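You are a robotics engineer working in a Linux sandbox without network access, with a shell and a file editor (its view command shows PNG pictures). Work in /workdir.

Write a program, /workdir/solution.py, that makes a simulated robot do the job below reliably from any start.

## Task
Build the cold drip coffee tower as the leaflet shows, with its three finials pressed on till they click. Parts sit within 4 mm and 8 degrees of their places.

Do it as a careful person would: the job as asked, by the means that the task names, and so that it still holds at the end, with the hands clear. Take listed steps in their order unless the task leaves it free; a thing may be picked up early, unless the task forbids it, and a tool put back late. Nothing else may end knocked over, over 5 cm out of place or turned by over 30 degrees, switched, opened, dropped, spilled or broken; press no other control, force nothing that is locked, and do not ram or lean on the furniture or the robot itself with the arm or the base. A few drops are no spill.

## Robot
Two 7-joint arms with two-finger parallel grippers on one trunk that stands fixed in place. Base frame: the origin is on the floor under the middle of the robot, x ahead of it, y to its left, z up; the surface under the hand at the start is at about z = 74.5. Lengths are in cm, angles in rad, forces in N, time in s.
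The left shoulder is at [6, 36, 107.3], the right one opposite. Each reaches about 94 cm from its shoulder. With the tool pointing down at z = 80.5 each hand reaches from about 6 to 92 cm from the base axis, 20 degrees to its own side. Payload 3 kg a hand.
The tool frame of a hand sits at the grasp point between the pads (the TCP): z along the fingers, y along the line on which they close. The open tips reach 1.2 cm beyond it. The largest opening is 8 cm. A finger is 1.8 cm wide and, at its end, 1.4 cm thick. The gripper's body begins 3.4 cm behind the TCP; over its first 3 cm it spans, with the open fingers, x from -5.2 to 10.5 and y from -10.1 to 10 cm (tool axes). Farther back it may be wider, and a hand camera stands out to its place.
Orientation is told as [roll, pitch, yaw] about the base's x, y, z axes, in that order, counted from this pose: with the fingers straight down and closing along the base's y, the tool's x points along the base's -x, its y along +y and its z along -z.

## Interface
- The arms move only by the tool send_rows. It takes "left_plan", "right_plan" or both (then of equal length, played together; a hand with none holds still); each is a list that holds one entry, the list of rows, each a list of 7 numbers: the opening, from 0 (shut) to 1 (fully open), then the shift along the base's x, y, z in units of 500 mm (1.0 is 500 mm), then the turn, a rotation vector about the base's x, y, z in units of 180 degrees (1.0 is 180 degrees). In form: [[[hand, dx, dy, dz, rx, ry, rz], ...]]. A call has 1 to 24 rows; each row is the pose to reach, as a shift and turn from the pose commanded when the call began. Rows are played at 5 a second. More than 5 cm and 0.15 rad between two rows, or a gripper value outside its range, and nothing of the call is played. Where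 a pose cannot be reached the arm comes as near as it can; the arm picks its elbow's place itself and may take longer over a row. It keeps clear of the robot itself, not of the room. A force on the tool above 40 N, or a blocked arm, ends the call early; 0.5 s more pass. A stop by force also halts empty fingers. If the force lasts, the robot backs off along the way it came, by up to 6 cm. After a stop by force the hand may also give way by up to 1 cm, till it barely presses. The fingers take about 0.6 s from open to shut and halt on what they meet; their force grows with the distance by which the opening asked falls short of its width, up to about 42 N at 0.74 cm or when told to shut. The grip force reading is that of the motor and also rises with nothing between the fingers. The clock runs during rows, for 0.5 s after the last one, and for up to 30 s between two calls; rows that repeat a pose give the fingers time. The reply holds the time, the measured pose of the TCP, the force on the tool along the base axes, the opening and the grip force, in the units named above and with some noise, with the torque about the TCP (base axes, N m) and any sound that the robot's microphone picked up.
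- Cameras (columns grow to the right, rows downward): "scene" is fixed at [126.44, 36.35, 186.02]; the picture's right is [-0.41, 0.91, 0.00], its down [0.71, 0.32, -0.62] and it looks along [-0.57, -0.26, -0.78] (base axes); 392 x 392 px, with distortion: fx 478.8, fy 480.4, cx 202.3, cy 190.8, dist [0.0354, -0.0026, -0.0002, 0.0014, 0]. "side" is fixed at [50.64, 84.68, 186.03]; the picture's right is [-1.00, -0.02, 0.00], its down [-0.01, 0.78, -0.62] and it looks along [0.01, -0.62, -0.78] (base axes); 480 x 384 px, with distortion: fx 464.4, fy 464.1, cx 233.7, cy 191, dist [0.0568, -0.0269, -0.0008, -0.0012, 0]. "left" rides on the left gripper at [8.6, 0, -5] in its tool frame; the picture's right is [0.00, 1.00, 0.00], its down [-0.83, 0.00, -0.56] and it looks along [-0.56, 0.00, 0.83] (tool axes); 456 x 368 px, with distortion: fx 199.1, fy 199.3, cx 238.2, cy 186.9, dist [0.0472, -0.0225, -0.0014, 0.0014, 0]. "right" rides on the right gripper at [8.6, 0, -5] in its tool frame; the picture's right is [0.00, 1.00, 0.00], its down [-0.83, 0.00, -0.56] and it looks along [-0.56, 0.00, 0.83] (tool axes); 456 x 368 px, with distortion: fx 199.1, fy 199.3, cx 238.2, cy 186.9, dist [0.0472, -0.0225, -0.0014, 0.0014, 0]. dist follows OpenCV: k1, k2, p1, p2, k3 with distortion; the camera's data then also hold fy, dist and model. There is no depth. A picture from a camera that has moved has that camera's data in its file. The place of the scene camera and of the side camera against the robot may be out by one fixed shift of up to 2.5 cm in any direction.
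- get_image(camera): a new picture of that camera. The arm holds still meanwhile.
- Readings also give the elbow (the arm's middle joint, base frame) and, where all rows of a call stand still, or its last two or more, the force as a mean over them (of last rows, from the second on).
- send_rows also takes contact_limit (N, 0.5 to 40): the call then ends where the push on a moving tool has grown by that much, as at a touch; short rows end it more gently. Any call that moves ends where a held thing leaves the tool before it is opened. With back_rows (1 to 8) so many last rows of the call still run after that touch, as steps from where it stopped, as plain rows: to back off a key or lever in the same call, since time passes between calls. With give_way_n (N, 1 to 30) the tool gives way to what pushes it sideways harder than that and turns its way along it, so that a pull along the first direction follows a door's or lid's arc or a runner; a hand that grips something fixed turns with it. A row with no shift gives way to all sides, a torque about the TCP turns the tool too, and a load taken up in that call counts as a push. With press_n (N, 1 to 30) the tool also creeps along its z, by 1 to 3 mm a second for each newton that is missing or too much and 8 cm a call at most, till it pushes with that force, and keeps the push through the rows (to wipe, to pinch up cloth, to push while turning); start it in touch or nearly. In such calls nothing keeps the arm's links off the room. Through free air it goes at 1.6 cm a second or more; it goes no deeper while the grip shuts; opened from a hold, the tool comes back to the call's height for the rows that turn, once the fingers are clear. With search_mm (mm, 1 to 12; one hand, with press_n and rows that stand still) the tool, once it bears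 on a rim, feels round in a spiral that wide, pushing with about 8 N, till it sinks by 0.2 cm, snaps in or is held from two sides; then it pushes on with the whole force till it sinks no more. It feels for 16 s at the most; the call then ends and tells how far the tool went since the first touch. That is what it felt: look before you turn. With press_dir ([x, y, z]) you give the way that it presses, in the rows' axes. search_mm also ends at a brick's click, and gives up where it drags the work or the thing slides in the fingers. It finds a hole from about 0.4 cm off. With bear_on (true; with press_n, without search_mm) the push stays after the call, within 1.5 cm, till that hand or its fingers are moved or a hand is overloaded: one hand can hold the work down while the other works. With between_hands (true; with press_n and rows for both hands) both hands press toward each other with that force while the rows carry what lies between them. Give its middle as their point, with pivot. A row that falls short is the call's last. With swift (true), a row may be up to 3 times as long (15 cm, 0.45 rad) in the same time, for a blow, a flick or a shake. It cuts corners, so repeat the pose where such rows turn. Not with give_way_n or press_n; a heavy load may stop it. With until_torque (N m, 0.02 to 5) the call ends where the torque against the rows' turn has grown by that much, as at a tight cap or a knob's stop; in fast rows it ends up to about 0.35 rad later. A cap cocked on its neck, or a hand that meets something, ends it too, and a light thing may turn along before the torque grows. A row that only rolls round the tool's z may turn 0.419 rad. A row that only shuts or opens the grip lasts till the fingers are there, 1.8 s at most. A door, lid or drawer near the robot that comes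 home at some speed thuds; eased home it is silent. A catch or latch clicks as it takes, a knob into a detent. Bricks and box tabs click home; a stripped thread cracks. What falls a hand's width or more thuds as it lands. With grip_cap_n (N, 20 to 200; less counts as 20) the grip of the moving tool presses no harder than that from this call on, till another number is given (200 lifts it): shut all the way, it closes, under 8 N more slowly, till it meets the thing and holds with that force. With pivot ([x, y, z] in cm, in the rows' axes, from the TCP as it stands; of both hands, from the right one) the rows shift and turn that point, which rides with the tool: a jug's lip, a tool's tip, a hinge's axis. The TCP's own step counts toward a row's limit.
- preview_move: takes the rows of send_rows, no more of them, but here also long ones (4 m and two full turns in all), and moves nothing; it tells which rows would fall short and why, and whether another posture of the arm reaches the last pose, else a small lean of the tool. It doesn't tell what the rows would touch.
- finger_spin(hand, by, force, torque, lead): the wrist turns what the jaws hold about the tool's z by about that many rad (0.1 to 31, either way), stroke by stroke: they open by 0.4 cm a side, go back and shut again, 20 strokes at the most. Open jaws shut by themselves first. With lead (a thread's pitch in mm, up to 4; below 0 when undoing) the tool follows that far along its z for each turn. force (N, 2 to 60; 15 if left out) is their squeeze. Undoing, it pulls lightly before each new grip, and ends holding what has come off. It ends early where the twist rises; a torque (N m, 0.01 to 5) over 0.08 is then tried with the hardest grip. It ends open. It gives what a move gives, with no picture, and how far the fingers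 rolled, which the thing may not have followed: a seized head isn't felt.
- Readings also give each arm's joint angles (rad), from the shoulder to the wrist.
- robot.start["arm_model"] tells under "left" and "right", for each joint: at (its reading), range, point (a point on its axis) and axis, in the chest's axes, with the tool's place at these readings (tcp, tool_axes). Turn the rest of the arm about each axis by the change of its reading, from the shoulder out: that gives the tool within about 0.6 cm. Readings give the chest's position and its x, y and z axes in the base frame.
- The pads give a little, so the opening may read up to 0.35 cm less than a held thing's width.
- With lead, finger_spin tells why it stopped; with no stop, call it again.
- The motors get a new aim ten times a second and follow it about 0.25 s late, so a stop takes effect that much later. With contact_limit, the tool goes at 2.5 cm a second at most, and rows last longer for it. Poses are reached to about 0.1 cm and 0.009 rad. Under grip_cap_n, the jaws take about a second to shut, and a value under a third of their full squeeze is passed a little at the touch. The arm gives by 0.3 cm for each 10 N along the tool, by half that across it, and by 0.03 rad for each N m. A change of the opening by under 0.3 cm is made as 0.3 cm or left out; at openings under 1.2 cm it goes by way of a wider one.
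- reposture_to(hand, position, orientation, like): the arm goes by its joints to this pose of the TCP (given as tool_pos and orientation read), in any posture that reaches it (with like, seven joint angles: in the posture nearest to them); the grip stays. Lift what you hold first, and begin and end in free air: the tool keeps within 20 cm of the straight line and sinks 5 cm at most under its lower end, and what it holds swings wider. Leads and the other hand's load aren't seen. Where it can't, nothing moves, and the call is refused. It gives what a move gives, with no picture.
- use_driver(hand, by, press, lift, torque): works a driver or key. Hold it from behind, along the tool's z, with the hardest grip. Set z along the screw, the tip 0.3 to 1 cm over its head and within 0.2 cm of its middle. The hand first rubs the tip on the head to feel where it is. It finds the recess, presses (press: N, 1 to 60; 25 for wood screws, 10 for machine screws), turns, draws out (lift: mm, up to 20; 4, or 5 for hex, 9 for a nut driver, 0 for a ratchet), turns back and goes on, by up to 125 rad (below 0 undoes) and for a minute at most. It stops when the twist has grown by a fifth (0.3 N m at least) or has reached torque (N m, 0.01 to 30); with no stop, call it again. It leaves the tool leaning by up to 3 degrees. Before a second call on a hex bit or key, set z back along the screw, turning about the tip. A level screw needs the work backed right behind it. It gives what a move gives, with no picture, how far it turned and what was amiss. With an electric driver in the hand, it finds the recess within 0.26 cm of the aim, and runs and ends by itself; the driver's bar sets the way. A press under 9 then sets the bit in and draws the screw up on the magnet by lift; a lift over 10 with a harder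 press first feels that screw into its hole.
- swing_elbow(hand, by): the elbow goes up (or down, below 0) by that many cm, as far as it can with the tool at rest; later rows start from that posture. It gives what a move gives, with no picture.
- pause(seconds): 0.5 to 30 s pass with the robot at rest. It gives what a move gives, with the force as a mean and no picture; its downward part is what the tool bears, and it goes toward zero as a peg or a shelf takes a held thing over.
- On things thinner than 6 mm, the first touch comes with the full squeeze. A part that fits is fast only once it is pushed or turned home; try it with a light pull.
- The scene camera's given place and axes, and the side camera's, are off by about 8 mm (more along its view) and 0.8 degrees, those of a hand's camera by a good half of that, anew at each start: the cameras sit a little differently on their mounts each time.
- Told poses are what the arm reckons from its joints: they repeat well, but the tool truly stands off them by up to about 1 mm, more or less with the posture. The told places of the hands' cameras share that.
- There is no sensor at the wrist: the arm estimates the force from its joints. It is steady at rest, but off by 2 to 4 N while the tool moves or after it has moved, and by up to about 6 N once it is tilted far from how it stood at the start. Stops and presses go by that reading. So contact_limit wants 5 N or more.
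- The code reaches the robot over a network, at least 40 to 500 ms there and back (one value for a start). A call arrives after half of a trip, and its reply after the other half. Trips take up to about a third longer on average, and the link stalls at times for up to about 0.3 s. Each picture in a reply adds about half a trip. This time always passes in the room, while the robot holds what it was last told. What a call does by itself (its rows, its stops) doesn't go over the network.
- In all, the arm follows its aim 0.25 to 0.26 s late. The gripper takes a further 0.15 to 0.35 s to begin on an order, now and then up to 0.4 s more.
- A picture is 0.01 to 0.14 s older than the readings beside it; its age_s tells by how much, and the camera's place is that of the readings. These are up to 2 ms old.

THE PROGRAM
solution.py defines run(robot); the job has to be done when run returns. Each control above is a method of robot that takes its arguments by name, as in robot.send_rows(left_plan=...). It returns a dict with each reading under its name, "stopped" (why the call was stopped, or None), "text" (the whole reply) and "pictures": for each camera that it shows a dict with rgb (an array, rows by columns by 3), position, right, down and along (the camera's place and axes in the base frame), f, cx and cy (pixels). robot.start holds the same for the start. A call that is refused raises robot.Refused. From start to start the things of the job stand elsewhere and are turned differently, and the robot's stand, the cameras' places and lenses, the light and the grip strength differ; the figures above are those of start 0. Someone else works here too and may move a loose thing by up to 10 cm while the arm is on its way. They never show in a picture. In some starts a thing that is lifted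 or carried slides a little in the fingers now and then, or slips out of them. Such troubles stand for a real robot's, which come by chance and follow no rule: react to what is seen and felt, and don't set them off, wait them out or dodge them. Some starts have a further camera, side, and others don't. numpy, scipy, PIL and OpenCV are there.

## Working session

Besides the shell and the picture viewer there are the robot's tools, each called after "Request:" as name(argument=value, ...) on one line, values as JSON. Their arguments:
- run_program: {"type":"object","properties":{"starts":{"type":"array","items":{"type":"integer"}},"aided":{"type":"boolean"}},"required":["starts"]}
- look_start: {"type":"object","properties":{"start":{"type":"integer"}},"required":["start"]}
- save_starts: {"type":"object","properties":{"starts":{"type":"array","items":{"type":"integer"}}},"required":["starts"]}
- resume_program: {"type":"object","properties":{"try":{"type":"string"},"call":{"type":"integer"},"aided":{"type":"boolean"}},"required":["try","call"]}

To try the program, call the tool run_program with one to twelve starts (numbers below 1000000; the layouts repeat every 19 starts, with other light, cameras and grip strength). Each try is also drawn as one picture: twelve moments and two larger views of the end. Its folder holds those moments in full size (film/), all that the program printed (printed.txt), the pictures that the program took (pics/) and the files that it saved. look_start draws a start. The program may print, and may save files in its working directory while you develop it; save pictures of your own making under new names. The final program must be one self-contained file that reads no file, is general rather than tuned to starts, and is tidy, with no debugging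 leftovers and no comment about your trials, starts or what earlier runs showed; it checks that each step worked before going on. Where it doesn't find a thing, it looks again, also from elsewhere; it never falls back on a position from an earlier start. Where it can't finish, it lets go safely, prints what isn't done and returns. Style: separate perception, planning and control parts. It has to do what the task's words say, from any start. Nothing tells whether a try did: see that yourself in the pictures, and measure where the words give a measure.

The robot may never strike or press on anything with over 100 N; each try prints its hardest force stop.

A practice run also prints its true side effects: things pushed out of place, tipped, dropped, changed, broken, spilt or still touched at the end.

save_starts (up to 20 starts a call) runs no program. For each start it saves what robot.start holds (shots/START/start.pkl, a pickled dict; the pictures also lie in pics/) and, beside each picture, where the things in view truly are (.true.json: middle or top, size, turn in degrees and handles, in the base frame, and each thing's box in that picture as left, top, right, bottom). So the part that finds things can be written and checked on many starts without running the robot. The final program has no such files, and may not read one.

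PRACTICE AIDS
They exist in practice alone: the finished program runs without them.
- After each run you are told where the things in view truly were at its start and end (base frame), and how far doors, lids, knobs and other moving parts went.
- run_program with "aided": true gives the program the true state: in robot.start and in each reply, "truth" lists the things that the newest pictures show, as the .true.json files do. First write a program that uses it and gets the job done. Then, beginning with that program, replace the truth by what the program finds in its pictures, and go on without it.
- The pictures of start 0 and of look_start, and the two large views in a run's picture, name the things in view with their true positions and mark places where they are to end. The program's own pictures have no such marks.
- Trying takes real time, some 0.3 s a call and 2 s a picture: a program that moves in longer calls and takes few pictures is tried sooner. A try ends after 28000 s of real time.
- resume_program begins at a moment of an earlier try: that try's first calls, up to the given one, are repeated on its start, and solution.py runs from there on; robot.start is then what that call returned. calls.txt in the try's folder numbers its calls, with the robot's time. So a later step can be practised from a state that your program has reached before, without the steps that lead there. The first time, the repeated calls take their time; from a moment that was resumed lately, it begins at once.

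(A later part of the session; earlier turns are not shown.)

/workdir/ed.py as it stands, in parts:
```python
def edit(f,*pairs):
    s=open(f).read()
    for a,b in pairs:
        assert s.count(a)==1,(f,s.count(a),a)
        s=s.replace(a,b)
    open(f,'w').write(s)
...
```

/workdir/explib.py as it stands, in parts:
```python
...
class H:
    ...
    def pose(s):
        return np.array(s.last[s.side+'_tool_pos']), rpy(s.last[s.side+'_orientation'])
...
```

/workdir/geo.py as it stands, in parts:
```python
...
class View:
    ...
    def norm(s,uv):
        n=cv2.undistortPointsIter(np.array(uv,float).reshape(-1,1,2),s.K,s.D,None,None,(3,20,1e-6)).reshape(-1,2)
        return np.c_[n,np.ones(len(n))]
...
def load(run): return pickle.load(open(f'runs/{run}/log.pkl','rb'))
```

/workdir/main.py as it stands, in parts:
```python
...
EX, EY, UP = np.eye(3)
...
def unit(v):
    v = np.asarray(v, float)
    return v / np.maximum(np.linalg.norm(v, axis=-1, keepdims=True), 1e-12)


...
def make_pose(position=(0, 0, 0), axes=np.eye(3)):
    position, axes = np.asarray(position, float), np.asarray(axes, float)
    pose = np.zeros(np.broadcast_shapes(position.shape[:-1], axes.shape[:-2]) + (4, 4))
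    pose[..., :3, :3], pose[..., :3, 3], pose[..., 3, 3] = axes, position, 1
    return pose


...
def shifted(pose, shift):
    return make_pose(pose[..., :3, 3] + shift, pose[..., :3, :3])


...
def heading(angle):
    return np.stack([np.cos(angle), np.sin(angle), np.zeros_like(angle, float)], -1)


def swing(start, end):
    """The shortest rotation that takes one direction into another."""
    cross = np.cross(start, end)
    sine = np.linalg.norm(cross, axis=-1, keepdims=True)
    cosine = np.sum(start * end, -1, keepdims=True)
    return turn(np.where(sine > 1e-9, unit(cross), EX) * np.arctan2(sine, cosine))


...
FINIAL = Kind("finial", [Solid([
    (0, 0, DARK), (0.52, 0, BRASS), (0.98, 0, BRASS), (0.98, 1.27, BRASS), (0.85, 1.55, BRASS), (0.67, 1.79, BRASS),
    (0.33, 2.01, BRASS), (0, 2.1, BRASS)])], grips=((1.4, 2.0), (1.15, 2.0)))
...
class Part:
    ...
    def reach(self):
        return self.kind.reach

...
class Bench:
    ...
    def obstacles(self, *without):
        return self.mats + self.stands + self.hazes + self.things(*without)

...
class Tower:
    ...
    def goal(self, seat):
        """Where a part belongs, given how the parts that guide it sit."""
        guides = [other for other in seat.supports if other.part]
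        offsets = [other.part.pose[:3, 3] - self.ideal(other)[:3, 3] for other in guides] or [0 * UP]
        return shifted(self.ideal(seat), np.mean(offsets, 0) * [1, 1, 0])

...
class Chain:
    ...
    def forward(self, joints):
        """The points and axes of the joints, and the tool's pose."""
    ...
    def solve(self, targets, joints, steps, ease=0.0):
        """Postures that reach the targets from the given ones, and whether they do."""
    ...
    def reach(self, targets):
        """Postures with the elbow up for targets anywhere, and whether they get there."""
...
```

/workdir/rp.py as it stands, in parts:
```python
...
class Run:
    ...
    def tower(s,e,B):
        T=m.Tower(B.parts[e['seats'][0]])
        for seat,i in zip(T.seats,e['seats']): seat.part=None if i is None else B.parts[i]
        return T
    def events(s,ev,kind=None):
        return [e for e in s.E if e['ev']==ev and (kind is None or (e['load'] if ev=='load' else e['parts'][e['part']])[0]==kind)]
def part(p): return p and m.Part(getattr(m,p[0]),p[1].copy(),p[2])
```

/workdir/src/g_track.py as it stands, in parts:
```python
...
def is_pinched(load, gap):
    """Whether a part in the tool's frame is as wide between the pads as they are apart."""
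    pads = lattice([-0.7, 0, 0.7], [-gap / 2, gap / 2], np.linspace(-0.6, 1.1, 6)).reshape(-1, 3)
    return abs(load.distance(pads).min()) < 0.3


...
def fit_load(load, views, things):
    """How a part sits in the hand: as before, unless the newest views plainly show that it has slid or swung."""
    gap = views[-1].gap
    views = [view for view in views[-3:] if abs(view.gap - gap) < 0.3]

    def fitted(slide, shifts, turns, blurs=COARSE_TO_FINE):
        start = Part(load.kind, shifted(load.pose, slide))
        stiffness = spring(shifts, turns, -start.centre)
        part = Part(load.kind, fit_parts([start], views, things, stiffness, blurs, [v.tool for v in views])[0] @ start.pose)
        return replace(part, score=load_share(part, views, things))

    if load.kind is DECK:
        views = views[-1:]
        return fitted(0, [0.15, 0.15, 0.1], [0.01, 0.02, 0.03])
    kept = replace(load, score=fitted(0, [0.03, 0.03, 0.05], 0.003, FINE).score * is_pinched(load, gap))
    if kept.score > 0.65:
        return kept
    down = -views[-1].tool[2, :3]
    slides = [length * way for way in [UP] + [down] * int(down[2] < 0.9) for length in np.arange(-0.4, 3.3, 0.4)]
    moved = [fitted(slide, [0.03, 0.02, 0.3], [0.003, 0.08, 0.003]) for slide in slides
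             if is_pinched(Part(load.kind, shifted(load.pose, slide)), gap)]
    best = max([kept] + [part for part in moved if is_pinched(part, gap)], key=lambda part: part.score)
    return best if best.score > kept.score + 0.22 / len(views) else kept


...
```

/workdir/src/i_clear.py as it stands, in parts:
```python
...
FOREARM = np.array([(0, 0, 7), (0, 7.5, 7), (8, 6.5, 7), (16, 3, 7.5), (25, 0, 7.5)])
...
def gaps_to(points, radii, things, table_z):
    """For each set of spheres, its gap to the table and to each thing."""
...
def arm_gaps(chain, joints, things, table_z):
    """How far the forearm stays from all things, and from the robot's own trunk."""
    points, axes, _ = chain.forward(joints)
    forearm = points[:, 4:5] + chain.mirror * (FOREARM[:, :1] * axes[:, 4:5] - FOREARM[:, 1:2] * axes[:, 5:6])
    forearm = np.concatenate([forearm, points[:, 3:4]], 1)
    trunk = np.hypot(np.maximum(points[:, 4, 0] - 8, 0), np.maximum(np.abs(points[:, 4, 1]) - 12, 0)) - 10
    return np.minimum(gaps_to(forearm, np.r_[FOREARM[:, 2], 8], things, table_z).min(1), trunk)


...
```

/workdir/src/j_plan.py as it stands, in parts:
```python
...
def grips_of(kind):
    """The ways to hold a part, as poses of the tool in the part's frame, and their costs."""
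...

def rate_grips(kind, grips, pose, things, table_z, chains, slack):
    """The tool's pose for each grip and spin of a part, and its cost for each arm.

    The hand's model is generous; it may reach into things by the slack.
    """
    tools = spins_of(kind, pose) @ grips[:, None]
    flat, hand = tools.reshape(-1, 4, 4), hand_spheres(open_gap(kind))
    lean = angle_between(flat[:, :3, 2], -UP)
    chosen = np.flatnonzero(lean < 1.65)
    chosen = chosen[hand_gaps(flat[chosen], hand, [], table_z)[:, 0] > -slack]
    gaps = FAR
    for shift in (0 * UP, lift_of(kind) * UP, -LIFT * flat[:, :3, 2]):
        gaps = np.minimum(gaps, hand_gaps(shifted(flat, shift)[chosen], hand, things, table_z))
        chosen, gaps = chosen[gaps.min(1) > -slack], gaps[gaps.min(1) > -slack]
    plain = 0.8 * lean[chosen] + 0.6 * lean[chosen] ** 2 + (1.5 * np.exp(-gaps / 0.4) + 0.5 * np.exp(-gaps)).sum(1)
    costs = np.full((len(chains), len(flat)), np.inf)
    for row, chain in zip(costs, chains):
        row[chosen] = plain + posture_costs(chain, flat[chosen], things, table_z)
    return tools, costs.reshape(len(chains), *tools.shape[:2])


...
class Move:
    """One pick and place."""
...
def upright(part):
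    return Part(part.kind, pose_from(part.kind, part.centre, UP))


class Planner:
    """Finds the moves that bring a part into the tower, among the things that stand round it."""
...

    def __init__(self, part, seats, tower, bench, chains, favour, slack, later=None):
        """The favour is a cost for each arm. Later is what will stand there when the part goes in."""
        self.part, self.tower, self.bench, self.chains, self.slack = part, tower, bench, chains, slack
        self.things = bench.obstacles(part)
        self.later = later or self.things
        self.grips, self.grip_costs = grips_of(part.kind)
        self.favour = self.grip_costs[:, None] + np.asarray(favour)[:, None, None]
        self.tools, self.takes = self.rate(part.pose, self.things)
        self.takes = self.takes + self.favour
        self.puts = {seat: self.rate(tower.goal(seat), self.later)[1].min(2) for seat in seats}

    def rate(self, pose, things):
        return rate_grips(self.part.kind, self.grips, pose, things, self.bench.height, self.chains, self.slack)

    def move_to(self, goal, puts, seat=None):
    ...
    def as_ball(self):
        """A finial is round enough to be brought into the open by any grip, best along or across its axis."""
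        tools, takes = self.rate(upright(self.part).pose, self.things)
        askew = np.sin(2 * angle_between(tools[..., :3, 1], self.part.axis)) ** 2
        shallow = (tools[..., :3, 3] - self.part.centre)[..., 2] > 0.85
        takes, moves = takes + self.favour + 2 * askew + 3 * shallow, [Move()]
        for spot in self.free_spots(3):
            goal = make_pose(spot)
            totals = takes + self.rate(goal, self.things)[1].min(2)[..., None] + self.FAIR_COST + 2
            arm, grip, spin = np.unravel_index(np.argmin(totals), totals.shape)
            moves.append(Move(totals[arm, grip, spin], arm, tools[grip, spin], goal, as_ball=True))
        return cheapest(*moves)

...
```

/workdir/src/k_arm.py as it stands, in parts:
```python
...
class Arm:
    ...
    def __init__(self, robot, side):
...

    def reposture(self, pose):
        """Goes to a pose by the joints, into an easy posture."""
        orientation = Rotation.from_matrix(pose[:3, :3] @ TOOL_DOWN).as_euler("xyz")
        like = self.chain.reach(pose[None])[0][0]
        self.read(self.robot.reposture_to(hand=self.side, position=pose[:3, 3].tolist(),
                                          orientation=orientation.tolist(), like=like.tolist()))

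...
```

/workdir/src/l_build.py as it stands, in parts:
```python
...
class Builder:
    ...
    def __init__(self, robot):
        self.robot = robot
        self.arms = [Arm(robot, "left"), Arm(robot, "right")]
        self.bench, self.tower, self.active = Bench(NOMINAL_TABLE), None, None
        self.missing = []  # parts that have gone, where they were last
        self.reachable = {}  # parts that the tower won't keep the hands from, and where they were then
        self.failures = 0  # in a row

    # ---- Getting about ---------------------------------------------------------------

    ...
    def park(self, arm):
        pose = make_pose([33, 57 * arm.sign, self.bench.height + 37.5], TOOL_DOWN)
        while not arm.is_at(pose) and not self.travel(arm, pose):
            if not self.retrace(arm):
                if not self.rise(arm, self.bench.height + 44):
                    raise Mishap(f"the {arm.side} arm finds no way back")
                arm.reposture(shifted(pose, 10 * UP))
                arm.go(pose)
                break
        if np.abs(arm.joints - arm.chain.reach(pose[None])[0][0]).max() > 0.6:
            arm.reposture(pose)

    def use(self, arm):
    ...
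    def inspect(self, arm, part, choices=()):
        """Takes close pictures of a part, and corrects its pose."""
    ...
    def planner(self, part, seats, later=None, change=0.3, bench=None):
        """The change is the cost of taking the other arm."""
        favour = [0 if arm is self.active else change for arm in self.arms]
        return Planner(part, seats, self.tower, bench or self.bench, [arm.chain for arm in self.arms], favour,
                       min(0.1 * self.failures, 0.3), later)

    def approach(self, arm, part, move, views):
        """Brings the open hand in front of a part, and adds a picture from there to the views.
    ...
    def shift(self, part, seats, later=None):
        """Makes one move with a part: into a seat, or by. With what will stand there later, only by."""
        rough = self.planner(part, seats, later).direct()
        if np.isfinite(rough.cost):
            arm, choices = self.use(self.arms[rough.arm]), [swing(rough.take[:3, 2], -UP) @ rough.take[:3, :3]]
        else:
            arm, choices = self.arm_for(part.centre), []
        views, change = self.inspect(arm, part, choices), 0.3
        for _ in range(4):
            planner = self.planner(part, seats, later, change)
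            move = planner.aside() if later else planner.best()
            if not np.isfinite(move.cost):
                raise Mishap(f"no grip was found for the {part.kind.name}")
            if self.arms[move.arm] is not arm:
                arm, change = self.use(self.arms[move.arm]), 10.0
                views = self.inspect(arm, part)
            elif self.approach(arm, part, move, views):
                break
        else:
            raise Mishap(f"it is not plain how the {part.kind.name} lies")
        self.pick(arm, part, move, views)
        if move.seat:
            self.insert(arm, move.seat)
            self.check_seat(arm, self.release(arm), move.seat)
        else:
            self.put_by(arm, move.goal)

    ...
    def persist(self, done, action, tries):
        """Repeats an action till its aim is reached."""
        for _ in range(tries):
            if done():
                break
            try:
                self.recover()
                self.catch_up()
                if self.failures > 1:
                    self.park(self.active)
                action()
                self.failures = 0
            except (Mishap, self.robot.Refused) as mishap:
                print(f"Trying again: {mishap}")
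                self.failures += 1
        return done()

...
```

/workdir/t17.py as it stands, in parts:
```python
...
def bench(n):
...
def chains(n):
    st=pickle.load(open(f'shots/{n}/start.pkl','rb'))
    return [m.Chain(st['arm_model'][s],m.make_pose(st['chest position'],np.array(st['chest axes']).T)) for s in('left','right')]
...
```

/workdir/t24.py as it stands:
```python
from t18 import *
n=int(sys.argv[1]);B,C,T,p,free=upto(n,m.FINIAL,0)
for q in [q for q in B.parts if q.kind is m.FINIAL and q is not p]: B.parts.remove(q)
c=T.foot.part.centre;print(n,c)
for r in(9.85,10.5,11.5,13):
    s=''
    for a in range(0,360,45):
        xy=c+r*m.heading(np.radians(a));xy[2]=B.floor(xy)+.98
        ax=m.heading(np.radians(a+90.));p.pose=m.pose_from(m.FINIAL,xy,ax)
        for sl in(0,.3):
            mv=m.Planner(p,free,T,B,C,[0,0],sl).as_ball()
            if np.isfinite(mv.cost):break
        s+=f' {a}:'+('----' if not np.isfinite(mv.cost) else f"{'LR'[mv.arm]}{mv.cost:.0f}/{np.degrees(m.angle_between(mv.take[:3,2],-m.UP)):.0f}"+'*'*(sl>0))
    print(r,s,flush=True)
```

```bash
cd /workdir && cat > /tmp/e3.py <<'EOF'
from ed import edit, between
edit('src/g_track.py',
('''    moved = [fitted(slide, [0.03, 0.02, 0.3], [0.003, 0.08, 0.003]) for slide in slides
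             if is_pinched(Part(load.kind, shifted(load.pose, slide)), gap)]
    best = max([kept] + [part for part in moved if is_pinched(part, gap)], key=lambda part: part.score)
''','''    swings = [0.003, 0.003 if load.kind is FINIAL else 0.08, 0.003]
    moved = [fitted(slide, [0.03, 0.02, 0.3], swings) for slide in slides
             if is_pinched(Part(load.kind, shifted(load.pose, slide)), gap)]
    moved = [part for part in moved if is_pinched(part, gap) and np.linalg.norm(part.centre - load.centre) > 0.25]
    best = max([kept] + moved, key=lambda part: part.score)
'''))
edit('src/i_clear.py',
('''    """How far the forearm stays from all things, and from the robot's own trunk."""''','''    """How far the forearm stays from all things, from the robot's trunk and from its other shoulder."""'''),
('''    return np.minimum(gaps_to(forearm, np.r_[FOREARM[:, 2], 8], things, table_z).min(1), trunk)
''','''    shoulder = np.linalg.norm(forearm - chain.shoulder * [1, -1, 1], axis=-1).min(1) - 21
    return np.min([gaps_to(forearm, np.r_[FOREARM[:, 2], 8], things, table_z).min(1), trunk, shoulder], 0)
'''))
edit('src/j_plan.py',
('''def rate_grips(kind, grips, pose, things, table_z, chains, slack):
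    """The tool's pose for each grip and spin of a part, and its cost for each arm.

    The hand's model is generous; it may reach into things by the slack.
''','''def rate_grips(kind, grips, pose, things, table_z, chains, slack=0.3):
    """The tool's pose for each grip and spin of a part, and its cost for each arm.

    The hand's model is generous; at a price it may reach into things by the slack.
'''),
('''    plain = 0.8 * lean[chosen] + 0.6 * lean[chosen] ** 2 + (1.5 * np.exp(-gaps / 0.4) + 0.5 * np.exp(-gaps)).sum(1)
''','''    cramp = 1.5 * np.exp(-gaps / 0.4) + 0.5 * np.exp(-gaps) + 30 * np.maximum(-gaps, 0)
    plain = 0.8 * lean[chosen] + 0.6 * lean[chosen] ** 2 + cramp.sum(1)
'''),
('''    def __init__(self, part, seats, tower, bench, chains, favour, slack, later=None):
        """The favour is a cost for each arm. Later is what will stand there when the part goes in."""
        self.part, self.tower, self.bench, self.chains, self.slack = part, tower, bench, chains, slack
        self.things = bench.obstacles(part)
        self.later = later or self.things
        self.grips, self.grip_costs = grips_of(part.kind)
        self.favour = self.grip_costs[:, None] + np.asarray(favour)[:, None, None]
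        self.tools, self.takes = self.rate(part.pose, self.things)
        self.takes = self.takes + self.favour
        self.puts = {seat: self.rate(tower.goal(seat), self.later)[1].min(2) for seat in seats}

    def rate(self, pose, things):
        return rate_grips(self.part.kind, self.grips, pose, things, self.bench.height, self.chains, self.slack)
''','''    def __init__(self, part, seats, tower, bench, chains, arm_costs, failed, later=None):
        """Moves like the failed ones cost more. Later is what will stand there when the part goes in."""
        self.part, self.tower, self.bench, self.chains = part, tower, bench, chains
        self.arm_costs, self.failed = np.asarray(arm_costs), failed
        self.things = bench.obstacles(part)
        self.later = later or self.things
        self.grips, self.grip_costs = grips_of(part.kind)
        self.tools, self.takes = self.rate_takes(part.pose)
        self.puts = {seat: self.rate_puts(tower.goal(seat)) for seat in seats}

    def rate(self, pose, things):
        return rate_grips(self.part.kind, self.grips, pose, things, self.bench.height, self.chains)

    def rate_takes(self, pose):
        tools, costs = self.rate(pose, self.things)
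        costs += self.grip_costs[:, None] + self.arm_costs[:, None, None]
        for move in self.failed:
            unlike = 3 - (tools[..., :3, :3] * move.take[:3, :3]).sum((-1, -2))
            costs[move.arm] += 0.7 + 2 * np.exp(-unlike / 0.4)
        return tools, costs

    def rate_puts(self, goal):
        """The cost of each grip at a seat, which the camera sees badly from below."""
        tools, costs = self.rate(goal, self.later)
        return (costs + 2 * np.maximum(-tools[..., 2, 0] - 0.3, 0)).min(2)
'''),
('''        tools, takes = self.rate(upright(self.part).pose, self.things)
''','''        shifts = np.r_[[0 * UP], 0.4 * heading(np.arange(12) * np.pi / 6)]
        room = gaps_to(self.part.centre + shifts[:, None], [0], self.things, self.bench.height)[:, 1:].min(1)
        tools, takes = self.rate_takes(shifted(upright(self.part).pose, shifts[np.argmax(np.minimum(room, 1.5))]))
'''),
('takes, moves = takes + self.favour + 2 * askew + 3 * shallow, [Move()]','takes, moves = takes + 2 * askew + 3 * shallow, [Move()]'))
edit('src/l_build.py',
('''        self.failures = 0  # in a row
''','''        self.failures = 0  # in a row
        self.tried = []  # the moves that were begun meanwhile
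'''),
('''        favour = [0 if arm is self.active else change for arm in self.arms]
        return Planner(part, seats, self.tower, bench or self.bench, [arm.chain for arm in self.arms], favour,
                       min(0.1 * self.failures, 0.3), later)
''','''        chains, costs = zip(*[(arm.chain, 0 if arm is self.active else change) for arm in self.arms])
        return Planner(part, seats, self.tower, bench or self.bench, chains, costs, self.tried, later)
'''),
('''                views = self.inspect(arm, part)
            elif self.approach(arm, part, move, views):
                break
''','''                views = self.inspect(arm, part)
                continue
            self.tried.append(move)
            if self.approach(arm, part, move, views):
                break
            self.tried.pop()
'''),
('''                if self.failures > 1:
                    self.park(self.active)
                action()
                self.failures = 0
''','''                if self.failures > 1 or self.active.is_contorted():
                    self.park(self.active)
                action()
                self.failures, self.tried = 0, []
'''),
('''        if np.abs(arm.joints - arm.chain.reach(pose[None])[0][0]).max() > 0.6:
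            arm.reposture(pose)
''','''        if arm.is_contorted(0.6):
            arm.reposture(pose)
'''))
edit('src/k_arm.py',
('''    def reposture(self, pose):''','''    def is_contorted(self, by=1.3):
        """Whether the joints are far from the easy posture for the tool's pose."""
        return np.abs(self.joints - self.chain.reach(self.pose[None])[0][0]).max() > by

    def reposture(self, pose):'''))
EOF
python /tmp/e3.py && python mk.py && cat t17.py && sed -i 's/m.Planner(p,free,T,B,C,\[0,0\],[a-z0]*)/m.Planner(p,free,T,B,C,[0,0],[])/' t17.py t18.py t24.py && cat > t33.py <<'EOF'
from rp import *
from t17 import chains
C=chains(9)
for d in sorted(os.listdir('runs')):
    if d<'012': continue
    R=Run(d); o=[]
    for e in R.events('inspect'):
        l=R.V[e['views'][0]-1]; c=C[l['side']=='right']; q=l['joints']; 
        e_=c.reach(c.forward(q[None])[2])[0][0]; o.append(np.abs(q-e_))
    o=np.array(o); print(d,len(o),'>1.3:',(o.max(1)>1.3).sum(),'first6',(o[:,:6].max(1)>1.3).sum(),np.sort(o[:,:6].max(1))[-4:])
R=Run('012_start9'); q=np.array([[0.78,0.52,0.53,2.04,-0.4,0.68,-0.98]]); t=m.make_pose([25.14,21.79,85.78],m.swing(-m.UP,m.unit([.35,-.02,-.94]))@C[1].forward(q)[2][0,:3,:3])
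print(m.arm_gaps(C[1],q,[],74.5),m.arm_gaps(C[1],C[1].solve(t[None],q,10)[0],[],74.5))
EOF
OMP_NUM_THREADS=1 python t33.py
```

```text
from dev import *
import time,sys
def bench(n):
    f=f'cache/b{n}.pkl'
    if not os.path.exists(f):
        S=survey(n);B=m.survey_bench(S['left']+S['right'],74.5)
        names={k:getattr(m,k) for k in dir(m) if isinstance(getattr(m,k),m.Kind)}
        for p in B.parts+B.fixtures:
            if isinstance(p,m.Part): p.kind=[k for k in names if names[k] is p.kind][0]
        pickle.dump(B,open(f,'wb'))
    B=pickle.load(open(f,'rb'))
    for p in B.parts+B.fixtures:
        if isinstance(p,m.Part): p.kind=getattr(m,p.kind)
    return B
def chains(n):
    st=pickle.load(open(f'shots/{n}/start.pkl','rb'))
    return [m.Chain(st['arm_model'][s],m.make_pose(st['chest position'],np.array(st['chest axes']).T)) for s in('left','right')]
def desc(mv,p):
    if not np.isfinite(mv.cost): return 'NONE'
    g=m.inverse(p.pose)@mv.take
    return f"{'LR'[mv.arm]} c{mv.cost:.1f} lean{np.degrees(m.angle_between(mv.take[:3,2],-m.UP)):.0f} sl{np.degrees(m.angle_between(g[:3,2],-m.UP)):.0f}"+' BALL'*mv.as_ball+('' if mv.seat else f' REST{mv.goal[:3,3]} ax{mv.goal[:3,2]}')
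if __name__=='__main__':
  for k in m.CONTENTS:
    if k is not m.BASE: print(k.name,len(m.grips_of(k)[0]),end='; ')
  print()
  for n in map(int,sys.argv[1:]):
    B=bench(n);C=chains(n);T=m.Tower([p for p in B.parts if p.kind is m.BASE][0]);print('start',n,len(B.bare))
    for p in B.parts:
        if p.kind in(m.SHORT_POST,m.LONG_POST,m.DECK,m.LID) or (p.kind is m.FINIAL and p.axis[2]>.9): p.pose=m.pose_from(p.kind,p.centre,m.UP) if not p.kind.keyed else p.pose
    for step in T.steps:
        for _ in step:
            free=[s for s in step if not s.part]
            p=max([p for p in B.parts if p.kind is step[0].kind and p not in T.parts()],key=lambda p:p.centre[1])
            t=time.time();mv=m.Planner(p,free,T,B,C,[0,0],0).best()
            if mv.cost>5 or p.axis[2]<.9 or time.time()-t>2: print('  ',p.kind.name,p.centre,p.axis,desc(mv,p),'%.1fs'%(time.time()-t),flush=True)
            s=mv.seat or free[0]; p.pose=T.goal(s); s.part=p
012_start1 9 >1.3: 0 first6 0 [0.33 0.34 0.62 0.98]
012_start14 26 >1.3: 0 first6 0 [0.77 0.77 0.82 1.05]
012_start16 21 >1.3: 0 first6 0 [0.56 0.58 0.71 1.01]
012_start3 27 >1.3: 0 first6 0 [0.68 0.68 0.77 0.77]
012_start5 26 >1.3: 2 first6 2 [0.73 0.78 2.49 2.49]
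012_start6 24 >1.3: 1 first6 1 [0.69 0.7  1.08 1.49]
012_start8 35 >1.3: 10 first6 10 [2.38 2.38 2.8  2.8 ]
012_start9 19 >1.3: 0 first6 0 [0.72 0.88 1.   1.05]
[3.] [2.64]
```

```bash
cd /workdir && wc -l src/*.py && cat t33.py
```

```text
    94 src/a_head.py
   276 src/b_kit.py
   155 src/c_cam.py
   150 src/d_fit.py
   111 src/e_col.py
   351 src/f_find.py
   156 src/g_track.py
    95 src/h_kin.py
   161 src/i_clear.py
   229 src/j_plan.py
   115 src/k_arm.py
   528 src/l_build.py
  2421 total
from rp import *
from t17 import chains
C=chains(9)
for d in sorted(os.listdir('runs')):
    if d<'012': continue
    R=Run(d); o=[]
    for e in R.events('inspect'):
        l=R.V[e['views'][0]-1]; c=C[l['side']=='right']; q=l['joints']; 
        e_=c.reach(c.forward(q[None])[2])[0][0]; o.append(np.abs(q-e_))
    o=np.array(o); print(d,len(o),'>1.3:',(o.max(1)>1.3).sum(),'first6',(o[:,:6].max(1)>1.3).sum(),np.sort(o[:,:6].max(1))[-4:])
R=Run('012_start9'); q=np.array([[0.78,0.52,0.53,2.04,-0.4,0.68,-0.98]]); t=m.make_pose([25.14,21.79,85.78],m.swing(-m.UP,m.unit([.35,-.02,-.94]))@C[1].forward(q)[2][0,:3,:3])
print(m.arm_gaps(C[1],q,[],74.5),m.arm_gaps(C[1],C[1].solve(t[None],q,10)[0],[],74.5))
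```

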